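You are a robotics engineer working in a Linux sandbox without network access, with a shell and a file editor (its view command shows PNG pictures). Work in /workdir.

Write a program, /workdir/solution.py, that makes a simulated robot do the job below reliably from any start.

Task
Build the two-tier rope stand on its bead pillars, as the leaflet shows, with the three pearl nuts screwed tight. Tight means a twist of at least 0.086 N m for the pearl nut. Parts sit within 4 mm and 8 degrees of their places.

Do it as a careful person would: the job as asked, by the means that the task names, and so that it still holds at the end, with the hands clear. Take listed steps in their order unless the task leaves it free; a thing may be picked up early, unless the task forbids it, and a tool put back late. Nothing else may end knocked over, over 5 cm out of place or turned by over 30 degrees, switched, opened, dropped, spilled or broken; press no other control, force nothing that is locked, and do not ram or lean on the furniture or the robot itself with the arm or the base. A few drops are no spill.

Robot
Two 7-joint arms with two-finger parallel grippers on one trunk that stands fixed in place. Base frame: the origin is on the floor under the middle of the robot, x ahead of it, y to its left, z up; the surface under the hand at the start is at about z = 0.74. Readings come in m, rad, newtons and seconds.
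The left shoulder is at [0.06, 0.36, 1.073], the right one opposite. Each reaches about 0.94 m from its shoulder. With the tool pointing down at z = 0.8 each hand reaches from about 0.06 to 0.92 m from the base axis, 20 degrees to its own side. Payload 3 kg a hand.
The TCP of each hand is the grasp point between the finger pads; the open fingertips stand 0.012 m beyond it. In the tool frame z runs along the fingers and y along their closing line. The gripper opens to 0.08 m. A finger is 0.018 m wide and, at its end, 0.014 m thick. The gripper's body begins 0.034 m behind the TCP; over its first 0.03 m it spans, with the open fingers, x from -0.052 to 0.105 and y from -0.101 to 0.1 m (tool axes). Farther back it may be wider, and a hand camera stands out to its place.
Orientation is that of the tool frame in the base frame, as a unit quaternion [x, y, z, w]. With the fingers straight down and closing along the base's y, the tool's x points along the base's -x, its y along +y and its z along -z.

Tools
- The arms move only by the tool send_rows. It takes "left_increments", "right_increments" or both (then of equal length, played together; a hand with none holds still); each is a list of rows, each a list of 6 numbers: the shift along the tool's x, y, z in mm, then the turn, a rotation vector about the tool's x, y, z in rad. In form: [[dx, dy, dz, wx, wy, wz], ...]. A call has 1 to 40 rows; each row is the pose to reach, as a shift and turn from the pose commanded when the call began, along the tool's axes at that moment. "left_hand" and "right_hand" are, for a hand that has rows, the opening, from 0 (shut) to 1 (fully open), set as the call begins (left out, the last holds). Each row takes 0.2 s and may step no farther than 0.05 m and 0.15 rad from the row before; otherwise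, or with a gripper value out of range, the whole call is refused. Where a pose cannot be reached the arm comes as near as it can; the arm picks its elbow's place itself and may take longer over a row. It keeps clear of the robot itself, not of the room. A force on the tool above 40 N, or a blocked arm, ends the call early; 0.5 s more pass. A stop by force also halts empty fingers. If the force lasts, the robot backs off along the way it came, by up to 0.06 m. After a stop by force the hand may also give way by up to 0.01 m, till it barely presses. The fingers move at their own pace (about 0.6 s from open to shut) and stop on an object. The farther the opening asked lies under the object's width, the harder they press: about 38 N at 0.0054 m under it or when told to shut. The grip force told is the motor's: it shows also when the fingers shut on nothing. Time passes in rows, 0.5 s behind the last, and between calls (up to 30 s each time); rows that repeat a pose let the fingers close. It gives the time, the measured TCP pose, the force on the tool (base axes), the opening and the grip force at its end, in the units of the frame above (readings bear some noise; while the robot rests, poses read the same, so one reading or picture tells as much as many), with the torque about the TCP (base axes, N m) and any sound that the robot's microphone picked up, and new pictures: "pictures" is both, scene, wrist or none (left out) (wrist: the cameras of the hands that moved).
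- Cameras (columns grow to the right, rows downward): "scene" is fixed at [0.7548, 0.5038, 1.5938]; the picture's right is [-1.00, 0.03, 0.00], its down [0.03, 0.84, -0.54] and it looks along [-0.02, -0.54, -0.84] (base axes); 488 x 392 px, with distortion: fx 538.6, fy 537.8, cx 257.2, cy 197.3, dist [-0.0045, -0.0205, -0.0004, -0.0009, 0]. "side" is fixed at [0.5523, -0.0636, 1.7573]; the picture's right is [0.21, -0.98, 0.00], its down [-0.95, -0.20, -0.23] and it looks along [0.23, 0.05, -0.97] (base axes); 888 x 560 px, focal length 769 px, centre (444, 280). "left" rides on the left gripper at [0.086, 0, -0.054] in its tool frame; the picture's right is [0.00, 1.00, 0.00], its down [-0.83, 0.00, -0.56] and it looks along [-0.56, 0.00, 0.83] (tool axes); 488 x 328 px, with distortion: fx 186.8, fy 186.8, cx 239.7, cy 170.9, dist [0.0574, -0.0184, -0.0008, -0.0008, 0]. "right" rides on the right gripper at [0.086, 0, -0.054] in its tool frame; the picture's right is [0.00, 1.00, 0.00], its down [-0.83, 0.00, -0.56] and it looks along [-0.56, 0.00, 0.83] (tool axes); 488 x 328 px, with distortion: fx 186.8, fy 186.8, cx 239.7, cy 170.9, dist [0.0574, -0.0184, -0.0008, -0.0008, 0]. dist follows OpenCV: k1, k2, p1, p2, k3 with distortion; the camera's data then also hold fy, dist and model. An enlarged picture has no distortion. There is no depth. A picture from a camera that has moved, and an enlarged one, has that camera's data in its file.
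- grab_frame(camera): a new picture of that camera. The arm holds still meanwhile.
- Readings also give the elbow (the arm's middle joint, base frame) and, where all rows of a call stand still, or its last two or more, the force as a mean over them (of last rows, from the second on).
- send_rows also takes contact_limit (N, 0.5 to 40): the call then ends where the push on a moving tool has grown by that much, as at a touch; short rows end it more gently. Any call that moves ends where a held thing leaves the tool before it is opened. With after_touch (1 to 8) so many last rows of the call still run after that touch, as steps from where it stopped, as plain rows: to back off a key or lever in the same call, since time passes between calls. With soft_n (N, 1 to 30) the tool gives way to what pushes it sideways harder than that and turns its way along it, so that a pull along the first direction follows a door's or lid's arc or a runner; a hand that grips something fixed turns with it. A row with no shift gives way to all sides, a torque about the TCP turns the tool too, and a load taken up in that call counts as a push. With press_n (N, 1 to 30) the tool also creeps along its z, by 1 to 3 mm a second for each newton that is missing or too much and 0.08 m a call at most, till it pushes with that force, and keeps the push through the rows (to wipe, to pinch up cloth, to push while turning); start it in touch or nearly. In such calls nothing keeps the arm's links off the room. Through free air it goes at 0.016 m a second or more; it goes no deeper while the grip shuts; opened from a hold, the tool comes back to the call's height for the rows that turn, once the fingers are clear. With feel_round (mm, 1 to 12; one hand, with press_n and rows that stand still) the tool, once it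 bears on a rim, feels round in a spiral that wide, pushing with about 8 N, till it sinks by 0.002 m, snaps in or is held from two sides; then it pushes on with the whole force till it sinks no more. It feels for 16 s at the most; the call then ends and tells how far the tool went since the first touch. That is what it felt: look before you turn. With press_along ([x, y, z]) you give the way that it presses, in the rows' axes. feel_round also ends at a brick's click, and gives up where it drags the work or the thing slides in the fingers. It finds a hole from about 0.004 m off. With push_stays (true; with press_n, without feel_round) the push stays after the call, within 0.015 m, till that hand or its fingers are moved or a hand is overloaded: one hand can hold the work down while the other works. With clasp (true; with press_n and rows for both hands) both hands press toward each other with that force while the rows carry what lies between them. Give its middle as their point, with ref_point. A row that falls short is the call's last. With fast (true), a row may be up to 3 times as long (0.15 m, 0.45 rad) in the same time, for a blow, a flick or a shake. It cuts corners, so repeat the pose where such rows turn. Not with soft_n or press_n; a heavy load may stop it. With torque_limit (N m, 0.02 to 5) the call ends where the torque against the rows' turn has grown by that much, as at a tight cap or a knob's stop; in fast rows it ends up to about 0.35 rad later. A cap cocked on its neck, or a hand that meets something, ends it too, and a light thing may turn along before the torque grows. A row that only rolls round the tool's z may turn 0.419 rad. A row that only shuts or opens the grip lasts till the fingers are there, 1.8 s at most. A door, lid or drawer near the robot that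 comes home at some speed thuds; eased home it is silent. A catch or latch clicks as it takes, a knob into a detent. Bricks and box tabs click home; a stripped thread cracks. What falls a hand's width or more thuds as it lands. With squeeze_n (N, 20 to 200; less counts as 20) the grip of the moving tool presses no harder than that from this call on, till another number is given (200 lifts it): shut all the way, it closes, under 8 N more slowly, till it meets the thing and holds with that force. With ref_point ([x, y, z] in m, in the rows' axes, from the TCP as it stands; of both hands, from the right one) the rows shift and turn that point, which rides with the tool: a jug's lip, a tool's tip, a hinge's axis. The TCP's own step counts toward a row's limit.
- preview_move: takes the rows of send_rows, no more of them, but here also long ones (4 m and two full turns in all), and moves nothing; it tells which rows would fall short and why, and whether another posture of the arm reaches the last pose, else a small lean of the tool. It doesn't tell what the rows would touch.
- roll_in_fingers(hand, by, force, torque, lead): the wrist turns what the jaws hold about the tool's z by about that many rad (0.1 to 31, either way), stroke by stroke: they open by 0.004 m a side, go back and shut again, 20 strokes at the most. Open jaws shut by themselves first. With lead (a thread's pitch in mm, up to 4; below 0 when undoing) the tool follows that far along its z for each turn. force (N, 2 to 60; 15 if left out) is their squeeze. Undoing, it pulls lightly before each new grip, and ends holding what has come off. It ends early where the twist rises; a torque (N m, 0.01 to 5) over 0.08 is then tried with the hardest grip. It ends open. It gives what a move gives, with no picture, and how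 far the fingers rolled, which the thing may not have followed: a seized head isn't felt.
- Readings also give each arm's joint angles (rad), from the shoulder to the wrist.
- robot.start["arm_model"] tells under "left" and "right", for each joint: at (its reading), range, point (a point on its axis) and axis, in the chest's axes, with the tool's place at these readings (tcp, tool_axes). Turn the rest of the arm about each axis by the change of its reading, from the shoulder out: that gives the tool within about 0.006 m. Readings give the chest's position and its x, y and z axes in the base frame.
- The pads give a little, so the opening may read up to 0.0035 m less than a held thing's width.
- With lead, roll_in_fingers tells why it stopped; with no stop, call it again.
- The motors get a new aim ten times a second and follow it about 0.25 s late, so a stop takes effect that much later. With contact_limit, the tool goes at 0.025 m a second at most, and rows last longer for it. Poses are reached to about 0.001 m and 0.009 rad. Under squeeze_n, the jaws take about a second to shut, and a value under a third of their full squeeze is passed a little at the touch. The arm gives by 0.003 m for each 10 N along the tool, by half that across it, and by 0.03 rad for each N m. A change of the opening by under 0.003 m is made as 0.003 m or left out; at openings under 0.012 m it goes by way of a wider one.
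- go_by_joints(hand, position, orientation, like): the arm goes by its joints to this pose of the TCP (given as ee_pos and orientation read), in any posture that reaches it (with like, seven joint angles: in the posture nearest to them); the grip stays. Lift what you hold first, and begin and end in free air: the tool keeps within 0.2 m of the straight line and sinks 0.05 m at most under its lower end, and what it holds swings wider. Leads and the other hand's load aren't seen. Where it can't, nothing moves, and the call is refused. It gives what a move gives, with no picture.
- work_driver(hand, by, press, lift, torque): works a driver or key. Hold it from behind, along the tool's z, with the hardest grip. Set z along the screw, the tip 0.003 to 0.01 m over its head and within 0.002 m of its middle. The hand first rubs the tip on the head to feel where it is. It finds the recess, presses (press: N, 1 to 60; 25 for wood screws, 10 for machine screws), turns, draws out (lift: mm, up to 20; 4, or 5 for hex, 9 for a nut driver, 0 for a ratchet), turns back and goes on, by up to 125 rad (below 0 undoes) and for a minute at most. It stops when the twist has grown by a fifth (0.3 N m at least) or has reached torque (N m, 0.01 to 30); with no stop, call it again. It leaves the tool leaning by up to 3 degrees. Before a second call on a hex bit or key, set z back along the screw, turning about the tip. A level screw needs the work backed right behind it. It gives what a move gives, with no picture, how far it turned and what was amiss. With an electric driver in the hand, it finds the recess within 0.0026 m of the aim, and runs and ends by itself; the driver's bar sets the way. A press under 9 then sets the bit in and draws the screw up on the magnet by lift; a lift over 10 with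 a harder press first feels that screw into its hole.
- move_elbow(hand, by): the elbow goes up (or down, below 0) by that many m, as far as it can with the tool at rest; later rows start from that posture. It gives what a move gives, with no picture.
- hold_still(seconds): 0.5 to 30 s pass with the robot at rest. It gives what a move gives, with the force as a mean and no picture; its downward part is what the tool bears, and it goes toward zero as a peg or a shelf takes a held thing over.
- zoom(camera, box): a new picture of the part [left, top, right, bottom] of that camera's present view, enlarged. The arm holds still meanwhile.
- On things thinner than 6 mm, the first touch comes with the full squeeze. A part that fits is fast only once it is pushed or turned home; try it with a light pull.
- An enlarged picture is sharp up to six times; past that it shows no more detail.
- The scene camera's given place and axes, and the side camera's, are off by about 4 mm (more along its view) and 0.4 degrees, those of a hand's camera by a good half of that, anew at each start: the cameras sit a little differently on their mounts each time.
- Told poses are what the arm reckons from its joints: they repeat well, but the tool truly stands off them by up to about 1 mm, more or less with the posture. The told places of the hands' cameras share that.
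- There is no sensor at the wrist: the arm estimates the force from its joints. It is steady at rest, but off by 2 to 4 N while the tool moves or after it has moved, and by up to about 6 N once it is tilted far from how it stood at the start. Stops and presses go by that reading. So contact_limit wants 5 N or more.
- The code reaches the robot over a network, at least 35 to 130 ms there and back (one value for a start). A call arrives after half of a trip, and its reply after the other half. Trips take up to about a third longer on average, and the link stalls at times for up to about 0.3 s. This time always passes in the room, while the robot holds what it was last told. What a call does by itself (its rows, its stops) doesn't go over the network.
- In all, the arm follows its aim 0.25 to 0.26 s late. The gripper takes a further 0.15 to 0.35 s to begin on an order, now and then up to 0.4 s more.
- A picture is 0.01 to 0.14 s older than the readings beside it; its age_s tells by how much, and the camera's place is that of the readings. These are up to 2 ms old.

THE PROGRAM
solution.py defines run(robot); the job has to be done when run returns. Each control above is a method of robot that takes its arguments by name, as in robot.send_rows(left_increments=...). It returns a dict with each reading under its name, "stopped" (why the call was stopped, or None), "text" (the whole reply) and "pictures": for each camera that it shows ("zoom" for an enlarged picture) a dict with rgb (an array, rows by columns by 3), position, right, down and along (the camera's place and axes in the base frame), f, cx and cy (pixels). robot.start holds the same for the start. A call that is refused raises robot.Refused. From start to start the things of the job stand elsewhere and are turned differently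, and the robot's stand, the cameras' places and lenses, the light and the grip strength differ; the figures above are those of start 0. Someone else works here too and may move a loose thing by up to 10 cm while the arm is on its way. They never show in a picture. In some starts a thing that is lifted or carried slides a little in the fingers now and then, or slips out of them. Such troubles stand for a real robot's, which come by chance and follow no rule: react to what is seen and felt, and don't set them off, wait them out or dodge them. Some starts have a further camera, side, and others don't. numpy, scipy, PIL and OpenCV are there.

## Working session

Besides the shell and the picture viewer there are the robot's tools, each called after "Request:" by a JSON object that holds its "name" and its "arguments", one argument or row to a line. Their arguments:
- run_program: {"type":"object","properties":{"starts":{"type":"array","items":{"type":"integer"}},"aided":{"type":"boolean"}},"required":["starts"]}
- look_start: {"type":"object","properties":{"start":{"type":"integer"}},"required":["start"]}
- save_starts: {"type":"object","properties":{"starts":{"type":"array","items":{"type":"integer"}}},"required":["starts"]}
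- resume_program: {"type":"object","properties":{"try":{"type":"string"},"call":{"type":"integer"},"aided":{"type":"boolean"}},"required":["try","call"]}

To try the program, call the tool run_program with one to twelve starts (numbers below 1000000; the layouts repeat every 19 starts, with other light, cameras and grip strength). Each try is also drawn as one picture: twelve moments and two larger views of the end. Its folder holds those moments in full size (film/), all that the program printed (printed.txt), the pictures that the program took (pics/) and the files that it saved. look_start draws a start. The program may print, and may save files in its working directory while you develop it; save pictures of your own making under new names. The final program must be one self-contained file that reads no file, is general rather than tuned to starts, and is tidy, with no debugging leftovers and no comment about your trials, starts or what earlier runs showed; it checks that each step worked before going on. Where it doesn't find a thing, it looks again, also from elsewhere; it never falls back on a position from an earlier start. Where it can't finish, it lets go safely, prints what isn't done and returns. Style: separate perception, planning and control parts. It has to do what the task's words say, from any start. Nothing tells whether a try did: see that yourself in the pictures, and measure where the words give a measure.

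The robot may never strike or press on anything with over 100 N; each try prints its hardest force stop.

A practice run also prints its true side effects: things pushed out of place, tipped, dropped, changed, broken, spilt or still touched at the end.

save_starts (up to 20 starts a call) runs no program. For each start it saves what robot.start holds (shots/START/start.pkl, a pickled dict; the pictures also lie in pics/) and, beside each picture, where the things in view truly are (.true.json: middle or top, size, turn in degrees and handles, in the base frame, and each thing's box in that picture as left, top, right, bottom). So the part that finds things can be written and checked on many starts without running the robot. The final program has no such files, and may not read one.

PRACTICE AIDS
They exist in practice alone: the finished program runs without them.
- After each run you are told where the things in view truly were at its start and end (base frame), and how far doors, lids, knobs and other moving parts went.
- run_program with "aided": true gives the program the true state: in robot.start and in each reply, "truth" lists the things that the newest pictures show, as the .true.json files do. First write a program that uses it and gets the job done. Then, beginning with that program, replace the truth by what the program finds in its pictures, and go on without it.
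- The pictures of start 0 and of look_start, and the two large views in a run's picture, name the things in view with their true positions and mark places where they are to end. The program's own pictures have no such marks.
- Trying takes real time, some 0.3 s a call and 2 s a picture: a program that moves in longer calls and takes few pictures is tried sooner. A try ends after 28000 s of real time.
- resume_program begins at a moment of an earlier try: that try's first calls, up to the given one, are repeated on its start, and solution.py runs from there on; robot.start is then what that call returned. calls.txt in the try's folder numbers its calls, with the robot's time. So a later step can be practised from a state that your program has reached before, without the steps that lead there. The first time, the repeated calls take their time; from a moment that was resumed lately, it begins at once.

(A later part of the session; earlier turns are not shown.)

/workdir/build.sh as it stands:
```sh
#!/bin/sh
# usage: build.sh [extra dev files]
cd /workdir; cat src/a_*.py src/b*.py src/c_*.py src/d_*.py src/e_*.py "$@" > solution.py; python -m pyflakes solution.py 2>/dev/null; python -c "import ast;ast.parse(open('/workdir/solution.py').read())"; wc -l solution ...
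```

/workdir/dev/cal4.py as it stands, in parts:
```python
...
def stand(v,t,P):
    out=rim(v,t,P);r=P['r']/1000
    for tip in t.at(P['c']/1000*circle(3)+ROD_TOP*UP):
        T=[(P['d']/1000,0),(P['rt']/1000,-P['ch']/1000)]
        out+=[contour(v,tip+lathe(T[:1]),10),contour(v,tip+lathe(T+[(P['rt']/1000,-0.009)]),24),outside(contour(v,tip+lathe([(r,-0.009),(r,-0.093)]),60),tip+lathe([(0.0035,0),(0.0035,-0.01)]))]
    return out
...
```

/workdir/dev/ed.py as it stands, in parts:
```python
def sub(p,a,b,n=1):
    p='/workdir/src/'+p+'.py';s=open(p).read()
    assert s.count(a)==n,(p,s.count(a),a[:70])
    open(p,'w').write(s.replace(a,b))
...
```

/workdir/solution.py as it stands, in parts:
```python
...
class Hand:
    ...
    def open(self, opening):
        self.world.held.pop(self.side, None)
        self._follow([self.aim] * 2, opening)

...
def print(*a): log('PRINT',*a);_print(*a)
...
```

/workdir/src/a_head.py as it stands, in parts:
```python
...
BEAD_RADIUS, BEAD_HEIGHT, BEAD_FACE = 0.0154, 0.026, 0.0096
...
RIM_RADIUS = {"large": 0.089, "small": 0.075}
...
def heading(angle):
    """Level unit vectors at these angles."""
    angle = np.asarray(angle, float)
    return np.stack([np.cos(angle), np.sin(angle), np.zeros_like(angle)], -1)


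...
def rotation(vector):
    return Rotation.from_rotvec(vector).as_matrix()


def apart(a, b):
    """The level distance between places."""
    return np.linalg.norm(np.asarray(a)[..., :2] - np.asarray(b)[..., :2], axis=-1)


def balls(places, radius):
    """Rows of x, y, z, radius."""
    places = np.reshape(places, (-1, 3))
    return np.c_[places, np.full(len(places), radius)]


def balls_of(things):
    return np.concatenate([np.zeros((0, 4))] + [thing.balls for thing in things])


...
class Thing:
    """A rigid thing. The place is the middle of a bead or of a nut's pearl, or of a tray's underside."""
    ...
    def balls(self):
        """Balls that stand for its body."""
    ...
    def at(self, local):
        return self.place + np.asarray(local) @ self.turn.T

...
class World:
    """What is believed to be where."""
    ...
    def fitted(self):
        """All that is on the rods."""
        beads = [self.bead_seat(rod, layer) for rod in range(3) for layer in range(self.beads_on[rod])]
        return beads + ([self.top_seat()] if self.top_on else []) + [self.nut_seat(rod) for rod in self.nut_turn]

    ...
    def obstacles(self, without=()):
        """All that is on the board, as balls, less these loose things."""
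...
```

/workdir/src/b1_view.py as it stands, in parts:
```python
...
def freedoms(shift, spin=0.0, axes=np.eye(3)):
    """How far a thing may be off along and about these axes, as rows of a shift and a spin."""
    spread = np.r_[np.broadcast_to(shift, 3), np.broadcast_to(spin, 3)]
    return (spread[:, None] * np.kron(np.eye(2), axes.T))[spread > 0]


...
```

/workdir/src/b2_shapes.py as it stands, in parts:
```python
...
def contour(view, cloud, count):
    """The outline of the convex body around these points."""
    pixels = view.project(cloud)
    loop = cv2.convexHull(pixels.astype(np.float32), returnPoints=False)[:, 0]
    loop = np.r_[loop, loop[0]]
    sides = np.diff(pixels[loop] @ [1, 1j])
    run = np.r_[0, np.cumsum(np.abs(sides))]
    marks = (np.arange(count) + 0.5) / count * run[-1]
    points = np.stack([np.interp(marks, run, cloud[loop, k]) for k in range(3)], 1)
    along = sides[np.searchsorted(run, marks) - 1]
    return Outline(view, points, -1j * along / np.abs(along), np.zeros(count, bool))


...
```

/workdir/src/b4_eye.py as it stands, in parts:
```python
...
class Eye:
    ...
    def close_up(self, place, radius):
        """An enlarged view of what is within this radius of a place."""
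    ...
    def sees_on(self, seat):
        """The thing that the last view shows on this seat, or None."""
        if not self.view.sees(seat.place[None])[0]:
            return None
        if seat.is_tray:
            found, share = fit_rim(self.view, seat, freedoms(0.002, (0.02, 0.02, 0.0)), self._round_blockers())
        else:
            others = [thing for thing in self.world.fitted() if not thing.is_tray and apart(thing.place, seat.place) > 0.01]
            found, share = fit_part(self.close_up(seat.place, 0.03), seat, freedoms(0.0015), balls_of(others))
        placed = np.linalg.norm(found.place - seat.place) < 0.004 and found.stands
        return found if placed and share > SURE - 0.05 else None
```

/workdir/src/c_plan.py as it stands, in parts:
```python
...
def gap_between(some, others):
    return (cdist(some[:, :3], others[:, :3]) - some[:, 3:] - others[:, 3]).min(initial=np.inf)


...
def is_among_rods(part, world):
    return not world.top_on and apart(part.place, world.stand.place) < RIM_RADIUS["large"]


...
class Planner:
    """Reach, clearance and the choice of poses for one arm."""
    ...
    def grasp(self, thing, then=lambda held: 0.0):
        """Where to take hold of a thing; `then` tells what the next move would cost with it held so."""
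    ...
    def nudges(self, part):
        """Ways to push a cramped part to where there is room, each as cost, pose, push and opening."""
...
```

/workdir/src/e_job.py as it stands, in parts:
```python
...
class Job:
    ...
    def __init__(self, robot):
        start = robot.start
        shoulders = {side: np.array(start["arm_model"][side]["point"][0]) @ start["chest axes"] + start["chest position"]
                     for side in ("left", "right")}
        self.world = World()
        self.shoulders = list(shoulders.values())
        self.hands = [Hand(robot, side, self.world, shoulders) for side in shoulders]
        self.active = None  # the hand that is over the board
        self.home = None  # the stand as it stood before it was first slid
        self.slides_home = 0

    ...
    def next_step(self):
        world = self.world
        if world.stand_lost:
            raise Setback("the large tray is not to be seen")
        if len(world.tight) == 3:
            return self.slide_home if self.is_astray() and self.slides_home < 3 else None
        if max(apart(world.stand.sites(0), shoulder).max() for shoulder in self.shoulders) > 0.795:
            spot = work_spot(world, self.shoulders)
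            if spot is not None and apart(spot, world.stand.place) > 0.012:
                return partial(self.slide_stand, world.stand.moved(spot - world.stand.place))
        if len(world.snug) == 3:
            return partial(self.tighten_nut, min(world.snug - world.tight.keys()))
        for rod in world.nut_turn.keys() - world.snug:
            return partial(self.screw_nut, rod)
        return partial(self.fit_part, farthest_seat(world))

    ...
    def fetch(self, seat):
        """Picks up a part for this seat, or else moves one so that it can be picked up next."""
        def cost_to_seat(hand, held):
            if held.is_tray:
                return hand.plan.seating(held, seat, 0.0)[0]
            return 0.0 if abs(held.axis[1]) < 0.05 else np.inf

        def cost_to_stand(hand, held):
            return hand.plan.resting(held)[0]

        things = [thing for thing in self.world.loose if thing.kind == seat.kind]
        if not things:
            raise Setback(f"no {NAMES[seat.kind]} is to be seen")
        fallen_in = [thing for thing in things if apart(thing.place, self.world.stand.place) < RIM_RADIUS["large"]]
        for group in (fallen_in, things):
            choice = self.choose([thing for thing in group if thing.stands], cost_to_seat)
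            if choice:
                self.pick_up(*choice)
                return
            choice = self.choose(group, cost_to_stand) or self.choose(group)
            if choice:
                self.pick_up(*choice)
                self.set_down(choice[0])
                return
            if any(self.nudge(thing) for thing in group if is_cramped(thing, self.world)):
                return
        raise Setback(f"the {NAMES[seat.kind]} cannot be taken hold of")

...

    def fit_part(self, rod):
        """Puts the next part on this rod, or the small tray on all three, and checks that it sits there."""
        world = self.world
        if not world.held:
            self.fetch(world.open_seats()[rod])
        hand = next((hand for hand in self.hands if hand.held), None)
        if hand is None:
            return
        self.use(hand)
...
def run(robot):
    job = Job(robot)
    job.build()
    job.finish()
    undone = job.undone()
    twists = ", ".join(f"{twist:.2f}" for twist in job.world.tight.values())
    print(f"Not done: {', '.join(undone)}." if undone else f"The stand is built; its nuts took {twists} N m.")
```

```bash
cd /workdir && tail -c +17500 src/e_job.py; echo ------; cat dev/spy.py; echo -----; cat dev/cov.py; ls dev runs
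```

```text
orld.snug:
                hand.spin(hand.aim[3] - wound_back)
                hand.eye.look()
        hand.move(raised(hand.aim, 0.03))

    def nip_up(self, hand, rod):
        """Turns a lightly gripped nut on in short nips till the fingers slip round it, which makes them sink."""
        hand.spin(0.0, **PRESSING)
        for _ in range(round(STROKE / NIP)):
            height = hand.pose[2]
            self.world.nut_turn[rod] += NIP
            hand.spin(NIP, rate=0.12, **PRESSING)
            if height - hand.pose[2] > SLIP_SINK:
                self.world.snug.add(rod)
                break
        hand.let_up(PRESSING["press_n"])

    def tighten_nut(self, rod):
        """Turns a snug nut on with a hard grip, a little at a time, till the wrist feels well over the twist asked."""
        world = self.world
        outward = world.stand.yaw + rod * THIRD  # so turned, the fingers keep away from the rim
        hand = self.go_over_nut(rod, lambda middle: middle + wrap(outward - middle, np.pi))
        self.grip_nut(hand, rod, hand.aim[3], HARD_SQUEEZE)
        hand.spin(0.0, **PRESSING)
        at_rest = hand.twist
        for count in range(8):
            hand.spin(0.045, **PRESSING)
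            if count >= 2 and hand.twist - at_rest > 2.5 * TIGHT:
                break
        twist = hand.twist - at_rest
        hand.let_up(PRESSING["press_n"])
        hand.open(NUT_OPENING)
        hand.move(raised(hand.aim, 0.04))
        if twist < 1.5 * TIGHT:
            world.snug.discard(rod)
            raise Setback("the nut is not tight yet")
        world.tight[rod] = twist


def run(robot):
    job = Job(robot)
    job.build()
    job.finish()
    undone = job.undone()
    twists = ", ".join(f"{twist:.2f}" for twist in job.world.tight.values())
    print(f"Not done: {', '.join(undone)}." if undone else f"The stand is built; its nuts took {twists} N m.")
------

# ---------------- dev wrapper (not part of the final program) ----------------
import pickle,time,traceback
LOG=open('log.txt','a');T0=time.time();REC=open('rec.pkl','ab')
def log(*a): __builtins__['print'](f'[{time.time()-T0:.0f}]',*a,file=LOG,flush=True) if isinstance(__builtins__,dict) else __builtins__.print(f'[{time.time()-T0:.0f}]',*a,file=LOG,flush=True)
_print=print
def print(*a): log('PRINT',*a);_print(*a)
np.set_printoptions(precision=4,suppress=True,linewidth=250)
KIND={'pillar bead':'blue','pillar pearl':'pearl','pearl nut':'nut','large rope tray':'large','small rope tray':'small'}
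class Spy:
    def __init__(s,r): s.r=r;s.start=r.start;s.Refused=r.Refused;s.state=r.start;s.truth=r.start.get('truth');s.n=0;s.hook=None
    def __getattr__(s,name):
        def f(**kw):
            r=getattr(s.r,name)(**kw);s.n+=1
            if 'left_ee_pos' in r: s.state=r
            if r.get('truth') is not None and r.get('pictures') and name!='zoom': s.truth=r['truth']
            ex=[l for l in r['text'].split('\n') if not l.startswith(('left_','right_','chest','time')) and 'joints allow' not in l and 'times;' not in l]
            if name=='send_rows':
                sd='left' if 'left_increments' in kw else 'right'
                log('  ',s.n,r['time'],sd[0],r[sd+'_ee_pos'],'w',r[sd+'_width'],r[sd+'_grasp_force'],'f',r[sd+'_wrist_force'],'tz',r[sd+'_wrist_torque'][2],'q',np.round(r[sd+'_joint angles'],1).tolist(),{k:round(float(v),3) for k,v in kw.items() if 'incr' not in k},'|'.join(ex)[:260])
            return r
        return f
def err(t):
    c=[x for x in SPY.truth or [] if KIND.get(x['name'])==t.kind]
    if not c: return ''
    mid=t.at({'nut':-0.005,'large':0.052,'small':0.0113}.get(t.kind,0)*UP)
    x=min(c,key=lambda x:np.linalg.norm(x['centre']-mid))
    return f"ERR {np.round((mid-x['centre'])*1000,1)} tilt {np.degrees(t.tilt):.0f}/{x['tilt']}"+(f" dyaw {np.degrees(wrap(t.yaw-np.radians(x['yaw']+90),THIRD)):.1f}" if t.is_tray else '')
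def show(t): return f'{t.kind} {t.place} tilt {np.degrees(t.tilt):.0f}' if isinstance(t,Thing) else t.side if isinstance(t,Hand) else str(np.r_[t[:3],np.degrees(t[3:]).round()]) if isinstance(t,np.ndarray) and len(t)==6 else str(t)
def traced(cls,name):
    f=getattr(cls,name)
    def g(self,*a,**k):
        log('>',SPY.n,name,*[show(x) for x in a if not callable(x)]);return f(self,*a,**k)
    setattr(cls,name,g)
for _n in('survey','get_clear','slide_stand','fit_part','pick_up','set_down','screw_nut','nip_up','finish','nudge','tighten_nut'): traced(Job,_n)
def fitlog(name):
    f=globals()[name]
    def g(*a,**k):
        r=f(*a,**k)
        if name=='recognise': log('    ~',SPY.n,name,a[1],r and show(r),r and err(r))
        elif name=='locate_camera': log('    ~',SPY.n,name,r[0].place,round(r[1],2))
        elif traceback.extract_stack(limit=3)[-2].name!='best_of' and traceback.extract_stack(limit=3)[-3].name!='best_of': log('    ~',SPY.n,name,show(r[0]),'share',round(float(r[1]),2),err(r[0]))
        return r
    globals()[name]=g
for _n in('recognise','locate_camera','fit_part','fit_stand','fit_top','fit_rim'): fitlog(_n)
_V=View.__init__
def _vi(self,picture,camera,tool,opening):
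    _V(self,picture,camera,tool,opening);d={k:v for k,v in picture.items() if k!='rgb'}
    pickle.dump(dict(n=SPY.n,pic=d,png=cv2.imencode('.png',np.asarray(picture['rgb']))[1],camera=(camera.place,camera.turn),tool=(tool.place,tool.turn),opening=opening,truth=SPY.truth),REC);REC.flush()
View.__init__=_vi
_run=run
def run(robot):
    global SPY
    SPY=Spy(robot)
    try: (globals().get('dev_run') or _run)(SPY)
    except Exception: log('CRASH',traceback.format_exc());raise
-----
import sys,glob,time
for f in ['src/a_head.py','src/b1_view.py','src/b2_shapes.py','src/b3_find.py','src/b4_eye.py','src/c_plan.py']: exec(compile(open(f).read(),f,'exec'))
OP=float(sys.argv[1]);MG=float(sys.argv[2]);rolls=eval(sys.argv[3]);offs=eval(sys.argv[4])
SH={'left':np.array([0.06,0.36,1.073]),'right':np.array([0.06,-0.36,1.073])}
boxes=np.r_[BODY_BOXES,finger_boxes(OP)]
ors=[np.r_[0,0,0,np.radians([y,l,r])] for y in range(0,360,15) for l in (0,-15,15,-30,30,-45,45,-60) for r in rolls]
T=[tool_at(o) for o in ors]
g=np.arange(-0.07,0.0701,0.007)
maps=[]
for lv in ([0,0,0],[1,1,0],[2,2,1],[2,2,2],[3,3,2]):
    W=World(0.749,Thing('large',np.array([0.695,-0.025,0.749])),False);W.beads_on=lv
    P=[Planner(s,SH[s],W) for s in SH];ob=W.obstacles();ob=ob[ob[:,2]>0.758];pb=balls_of(W.fitted())
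    rows=[];n=k=0
    for x in g[::-1]:
        row=''
        for y in g[::-1]:
            c=W.stand.at([x,y,0.023])
            if np.hypot(x,y)>0.0705 or gap_between(balls(c,BEAD_RADIUS),ob)<-0.001: row+=' ';continue
            n+=1;ok=False
            for o,t in zip(ors,T):
                loc=(ob[:,:3]-c)@t.turn
                for off in offs:
                    tc=np.array([off,0,-0.008]);pl=c+t.turn@tc
                    if pl[2]+(boxes*t.turn[2]).min(1).sum(1).min()<0.759+0.0005: continue
                    good=True
                    for b in (0,0.015,0.03,0.05,0.07):
                        l=loc-tc+[0,0,b]
                        bs=np.maximum(np.maximum(boxes[:,None,0]-l,l-boxes[:,None,1]),0)
                        if (np.sqrt((bs**2).sum(2))-ob[:,3]).min()<MG: good=False;break
                    if good and any(p.reaches(p.pose_of(Thing('tool',pl,t.turn))) for p in P): ok=True;break
                if ok: break
            k+=ok;row+='.' if ok else '#'
        rows.append(row)
    maps.append([f'{lv} {k/n:.2f}'.ljust(21)]+rows)
for r in zip(*maps): print(' | '.join(r))
dev:
cal1.py
cal2.py
cal3.py
cal4.py
collect.py
cov.py
data.py
e1.py
e10.py
e2.py
e3.py
e4.py
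e5.py
e6.py
e7.py
e8.py
e9.py
ed.py
lib0.py
m1.py
mont.py
n0.py
n1.py
n2.py
n3.py
nips.py
nutyaw.py
pl.py
spy.py
t1.py
t2.py
t3.py
t4.py
t5.py
t6.py
t7.py
t8.py
t9.py
tile.py

runs:
002_start4
003_start8
004_start8
005_start8
006_start8
007_start8
008_start8
009_start8
010_start8
011_start8
012_start8
013_start8
014_start9
015_start9
016_start0
016_start1
016_start2
016_start3
016_start5
016_start6
017_start10
017_start11
017_start12
017_start13
017_start14
017_start15
017_start16
017_start17
017_start18
017_start20
017_start4
017_start7
018_start0
019_start0
020_start101
020_start102
020_start103
020_start104
020_start105
020_start106
020_start107
020_start108
020_start109
020_start110
020_start111
020_start112
021_start110
022_start110
023_start110
```

```bash
cd /workdir && cat > dev/lint.py <<'E'
import ast,sys,builtins,re
src=open(sys.argv[1] if len(sys.argv)>1 else 'solution.py').read();t=ast.parse(src)
for i,l in enumerate(src.split('\n'),1):
    if len(l)>120: print('long',i,len(l))
top=set()
for n in t.body:
    if isinstance(n,(ast.FunctionDef,ast.ClassDef)): top.add(n.name)
    elif isinstance(n,ast.Assign):
        for x in n.targets:
            for y in ast.walk(x):
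                if isinstance(y,ast.Name): top.add(y.id)
    elif isinstance(n,(ast.Import,ast.ImportFrom)):
        for a in n.names: top.add(a.asname or a.name)
loads={n.id for n in ast.walk(t) if isinstance(n,ast.Name) and isinstance(n.ctx,ast.Load)}
attrs={n.attr for n in ast.walk(t) if isinstance(n,ast.Attribute)}
print('unused top',top-loads)
for c in t.body:
    if isinstance(c,ast.ClassDef):
        for f in c.body:
            if isinstance(f,ast.FunctionDef) and f.name not in attrs and not f.name.startswith('__'): print('unused method',c.name,f.name)
def fs(n):
    for c in n.body:
        if isinstance(c,ast.FunctionDef): yield c
        elif isinstance(c,ast.ClassDef): yield from fs(c)
for f in fs(t):
    st={n.id for n in ast.walk(f) if isinstance(n,ast.Name) and isinstance(n.ctx,ast.Store)}|{n.arg for n in ast.walk(f) if isinstance(n,ast.arg)}|{n.name for n in ast.walk(f) if isinstance(n,(ast.FunctionDef,ast.ExceptHandler)) and n is not f and n.name}
    ld={n.id for n in ast.walk(f) if isinstance(n,ast.Name) and isinstance(n.ctx,ast.Load)}
    u=ld-st-top-set(dir(builtins))
    if u: print('undefined',f.name,u)
    u=st-ld-{'_','self'}
    if u: print('unused local',f.name,u)
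    u=st&top
    if u: print('shadows',f.name,u)
E
./build.sh && python3 dev/lint.py
cat > dev/cov2.py <<'E'
import sys,time
for f in ['src/a_head.py','src/b1_view.py','src/b2_shapes.py','src/b3_find.py','src/b4_eye.py','src/c_plan.py']: exec(compile(open(f).read(),f,'exec'))
SH={'left':np.array([0.06,0.36,1.073]),'right':np.array([0.06,-0.36,1.073])}
g=np.arange(-0.066,0.0701,0.012)
lv=eval(sys.argv[1]);mode=sys.argv[2]
rng=np.random.default_rng(0)
W=World(0.749,Thing('large',np.array([0.695,-0.025,0.749])),False);W.beads_on=lv
P=[Planner(s,SH[s],W) for s in SH]
T=[]
for x in g[::-1]:
    row=''
    for y in g[::-1]:
        W.loose=[];ob=W.obstacles();ob=ob[ob[:,2]>0.758]
        if mode=='stand': b=Thing('pearl',W.stand.at([x,y,0.023]))
        else: b=Thing('pearl',W.stand.at([x,y,0.0254]),rotation(np.pi/2*heading(rng.uniform(0,7))))
        if np.hypot(x,y)>0.0705 or gap_between(balls(b.place,BEAD_RADIUS),ob)<-0.001: row+='  ';continue
        W.loose=[b];t=time.time()
        c=min(p.grasp(b)[0] for p in P)
        if c<np.inf: row+=' .' if c<3 else ' o'
        else:
            o=[o for p in P for o in p.nudges(b) if o[0]<np.inf]
            row+=' n' if o else ' #'
        T.append(time.time()-t)
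    print(row,flush=True)
print(lv,mode,'time mean %.1f max %.1f'%(np.mean(T),np.max(T)))
E
(timeout 550 python3 dev/cov2.py [1,1,0] stand > /tmp/c1 2>&1 &) ; timeout 550 python3 dev/cov2.py [2,2,1] lie; cat /tmp/c1
```

```text
1823 solution.py
long 928 124
long 1421 121
unused top set()
shadows contour {'run'}
unused local grasp {'held'}
                        
     . o         o .    
   . .             . .  
   . . n         o . .  
 . . . . .     o o o . .
 . n     . # # .     n .
 n         # #         n
           o .          
           . .          
           n n          
     # o . . . . o n    
         o . . .        
[2, 2, 1] lie time mean 2.0 max 4.4
                        
     n #         # n    
   . .             . .  
   . . n         n . .  
 . . . n .     . n . . .
 n n     . # # . # . . n
 n         # # # #   . n
```

```bash
cd /workdir && cat /tmp/c1 && cat dev/ed.py && python3 - <<'E'
import sys;sys.path.insert(0,'dev')
from ed import *
sub('b4_eye.py',"""            others = [thing for thing in self.world.fitted() if not thing.is_tray and apart(thing.place, seat.place) > 0.01]
            found, share = fit_part(self.close_up(seat.place, 0.03), seat, freedoms(0.0015), balls_of(others))""",
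"""            others = balls_of(thing for thing in self.world.fitted()
                              if not thing.is_tray and apart(thing.place, seat.place) > 0.01)
            found, share = fit_part(self.close_up(seat.place, 0.03), seat, freedoms(0.0015), others)""")
sub('e_job.py',"""        start = robot.start
        shoulders = {side: np.array(start["arm_model"][side]["point"][0]) @ start["chest axes"] + start["chest position"]
                     for side in ("left", "right")}""",
"""        start = robot.start
        chest = Thing("chest", np.array(start["chest position"]), np.transpose(start["chest axes"]))
        shoulders = {side: chest.at(start["arm_model"][side]["point"][0]) for side in ("left", "right")}""")
sub('b2_shapes.py',"""    run = np.r_[0, np.cumsum(np.abs(sides))]
    marks = (np.arange(count) + 0.5) / count * run[-1]
    points = np.stack([np.interp(marks, run, cloud[loop, k]) for k in range(3)], 1)
    along = sides[np.searchsorted(run, marks) - 1]""","""    way = np.r_[0, np.cumsum(np.abs(sides))]
    marks = (np.arange(count) + 0.5) / count * way[-1]
    points = np.stack([np.interp(marks, way, cloud[loop, k]) for k in range(3)], 1)
    along = sides[np.searchsorted(way, marks) - 1]""")
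sub('e_job.py',"fallen_in = [thing for thing in things if apart(thing.place, self.world.stand.place) < RIM_RADIUS[\"large\"]]","fallen_in = [thing for thing in things if is_among_rods(thing, self.world)]")
E
sed -i 's/def fit_part(self, rod)/def put_on(self, rod)/; s/partial(self.fit_part, /partial(self.put_on, /' src/e_job.py; sed -i "s/'slide_stand','fit_part','pick_up'/'slide_stand','put_on','pick_up'/" dev/spy.py
./build.sh && python3 dev/lint.py && ./build.sh dev/spy.py
```

```text
                        
     n #         # n    
   . .             . .  
   . . n         n . .  
 . . . n .     . n . . .
 n n     . # # . # . . n
 n         # # # #   . n
           . . #       #
           . . #     .  
def sub(p,a,b,n=1):
    p='/workdir/src/'+p+'.py';s=open(p).read()
    assert s.count(a)==n,(p,s.count(a),a[:70])
    open(p,'w').write(s.replace(a,b))
def between(p,a,b,new):
    p='/workdir/src/'+p+'.py';s=open(p).read()
    assert s.count(a)==1,(p,s.count(a),a);i=s.index(a);j=s.index(b,i) if b else len(s)
    open(p,'w').write(s[:i]+new+s[j:])
1823 solution.py
long 928 124
long 1421 121
unused top set()
shadows contour {'run'}
unused local grasp {'held'}
1879 solution.pyTraceback (most recent call last):
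  File "<stdin>", line 3, in <module>
  File "/workdir/dev/ed.py", line 2, in sub
    p='/workdir/src/'+p+'.py';s=open(p).read()
                                ~~~~^^^
FileNotFoundError: [Errno 2] No such file or directory: '/workdir/src/b4_eye.py.py'
```

```bash
cd /workdir && python3 - <<'E'
import sys;sys.path.insert(0,'dev')
from ed import *
sub('b4_eye',"""            others = [thing for thing in self.world.fitted() if not thing.is_tray and apart(thing.place, seat.place) > 0.01]
            found, share = fit_part(self.close_up(seat.place, 0.03), seat, freedoms(0.0015), balls_of(others))""",
"""            others = balls_of(thing for thing in self.world.fitted()
                              if not thing.is_tray and apart(thing.place, seat.place) > 0.01)
            found, share = fit_part(self.close_up(seat.place, 0.03), seat, freedoms(0.0015), others)""")
sub('e_job',"""        start = robot.start
        shoulders = {side: np.array(start["arm_model"][side]["point"][0]) @ start["chest axes"] + start["chest position"]
                     for side in ("left", "right")}""",
"""        start = robot.start
        chest = Thing("chest", np.array(start["chest position"]), np.transpose(start["chest axes"]))
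        shoulders = {side: chest.at(start["arm_model"][side]["point"][0]) for side in ("left", "right")}""")
sub('b2_shapes',"""    run = np.r_[0, np.cumsum(np.abs(sides))]
    marks = (np.arange(count) + 0.5) / count * run[-1]
    points = np.stack([np.interp(marks, run, cloud[loop, k]) for k in range(3)], 1)
    along = sides[np.searchsorted(run, marks) - 1]""","""    way = np.r_[0, np.cumsum(np.abs(sides))]
    marks = (np.arange(count) + 0.5) / count * way[-1]
    points = np.stack([np.interp(marks, way, cloud[loop, k]) for k in range(3)], 1)
    along = sides[np.searchsorted(way, marks) - 1]""")
sub('e_job',"fallen_in = [thing for thing in things if apart(thing.place, self.world.stand.place) < RIM_RADIUS[\"large\"]]","fallen_in = [thing for thing in things if is_among_rods(thing, self.world)]")
E
./build.sh && python3 dev/lint.py && ./build.sh dev/spy.py; sleep 60; cat /tmp/c1
```

```text
1824 solution.py
unused top {'run'}
unused local grasp {'held'}
1880 solution.py
                        
     n #         # n    
   . .             . .  
   . . n         n . .  
 . . . n .     . n . . .
 n n     . # # . # . . n
 n         # # # #   . n
           . . #       #
           . . #     .  
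           . . . . . #  
     # # . . . . . n    
         . . . .        
[1, 1, 0] stand time mean 2.3 max 4.9
```

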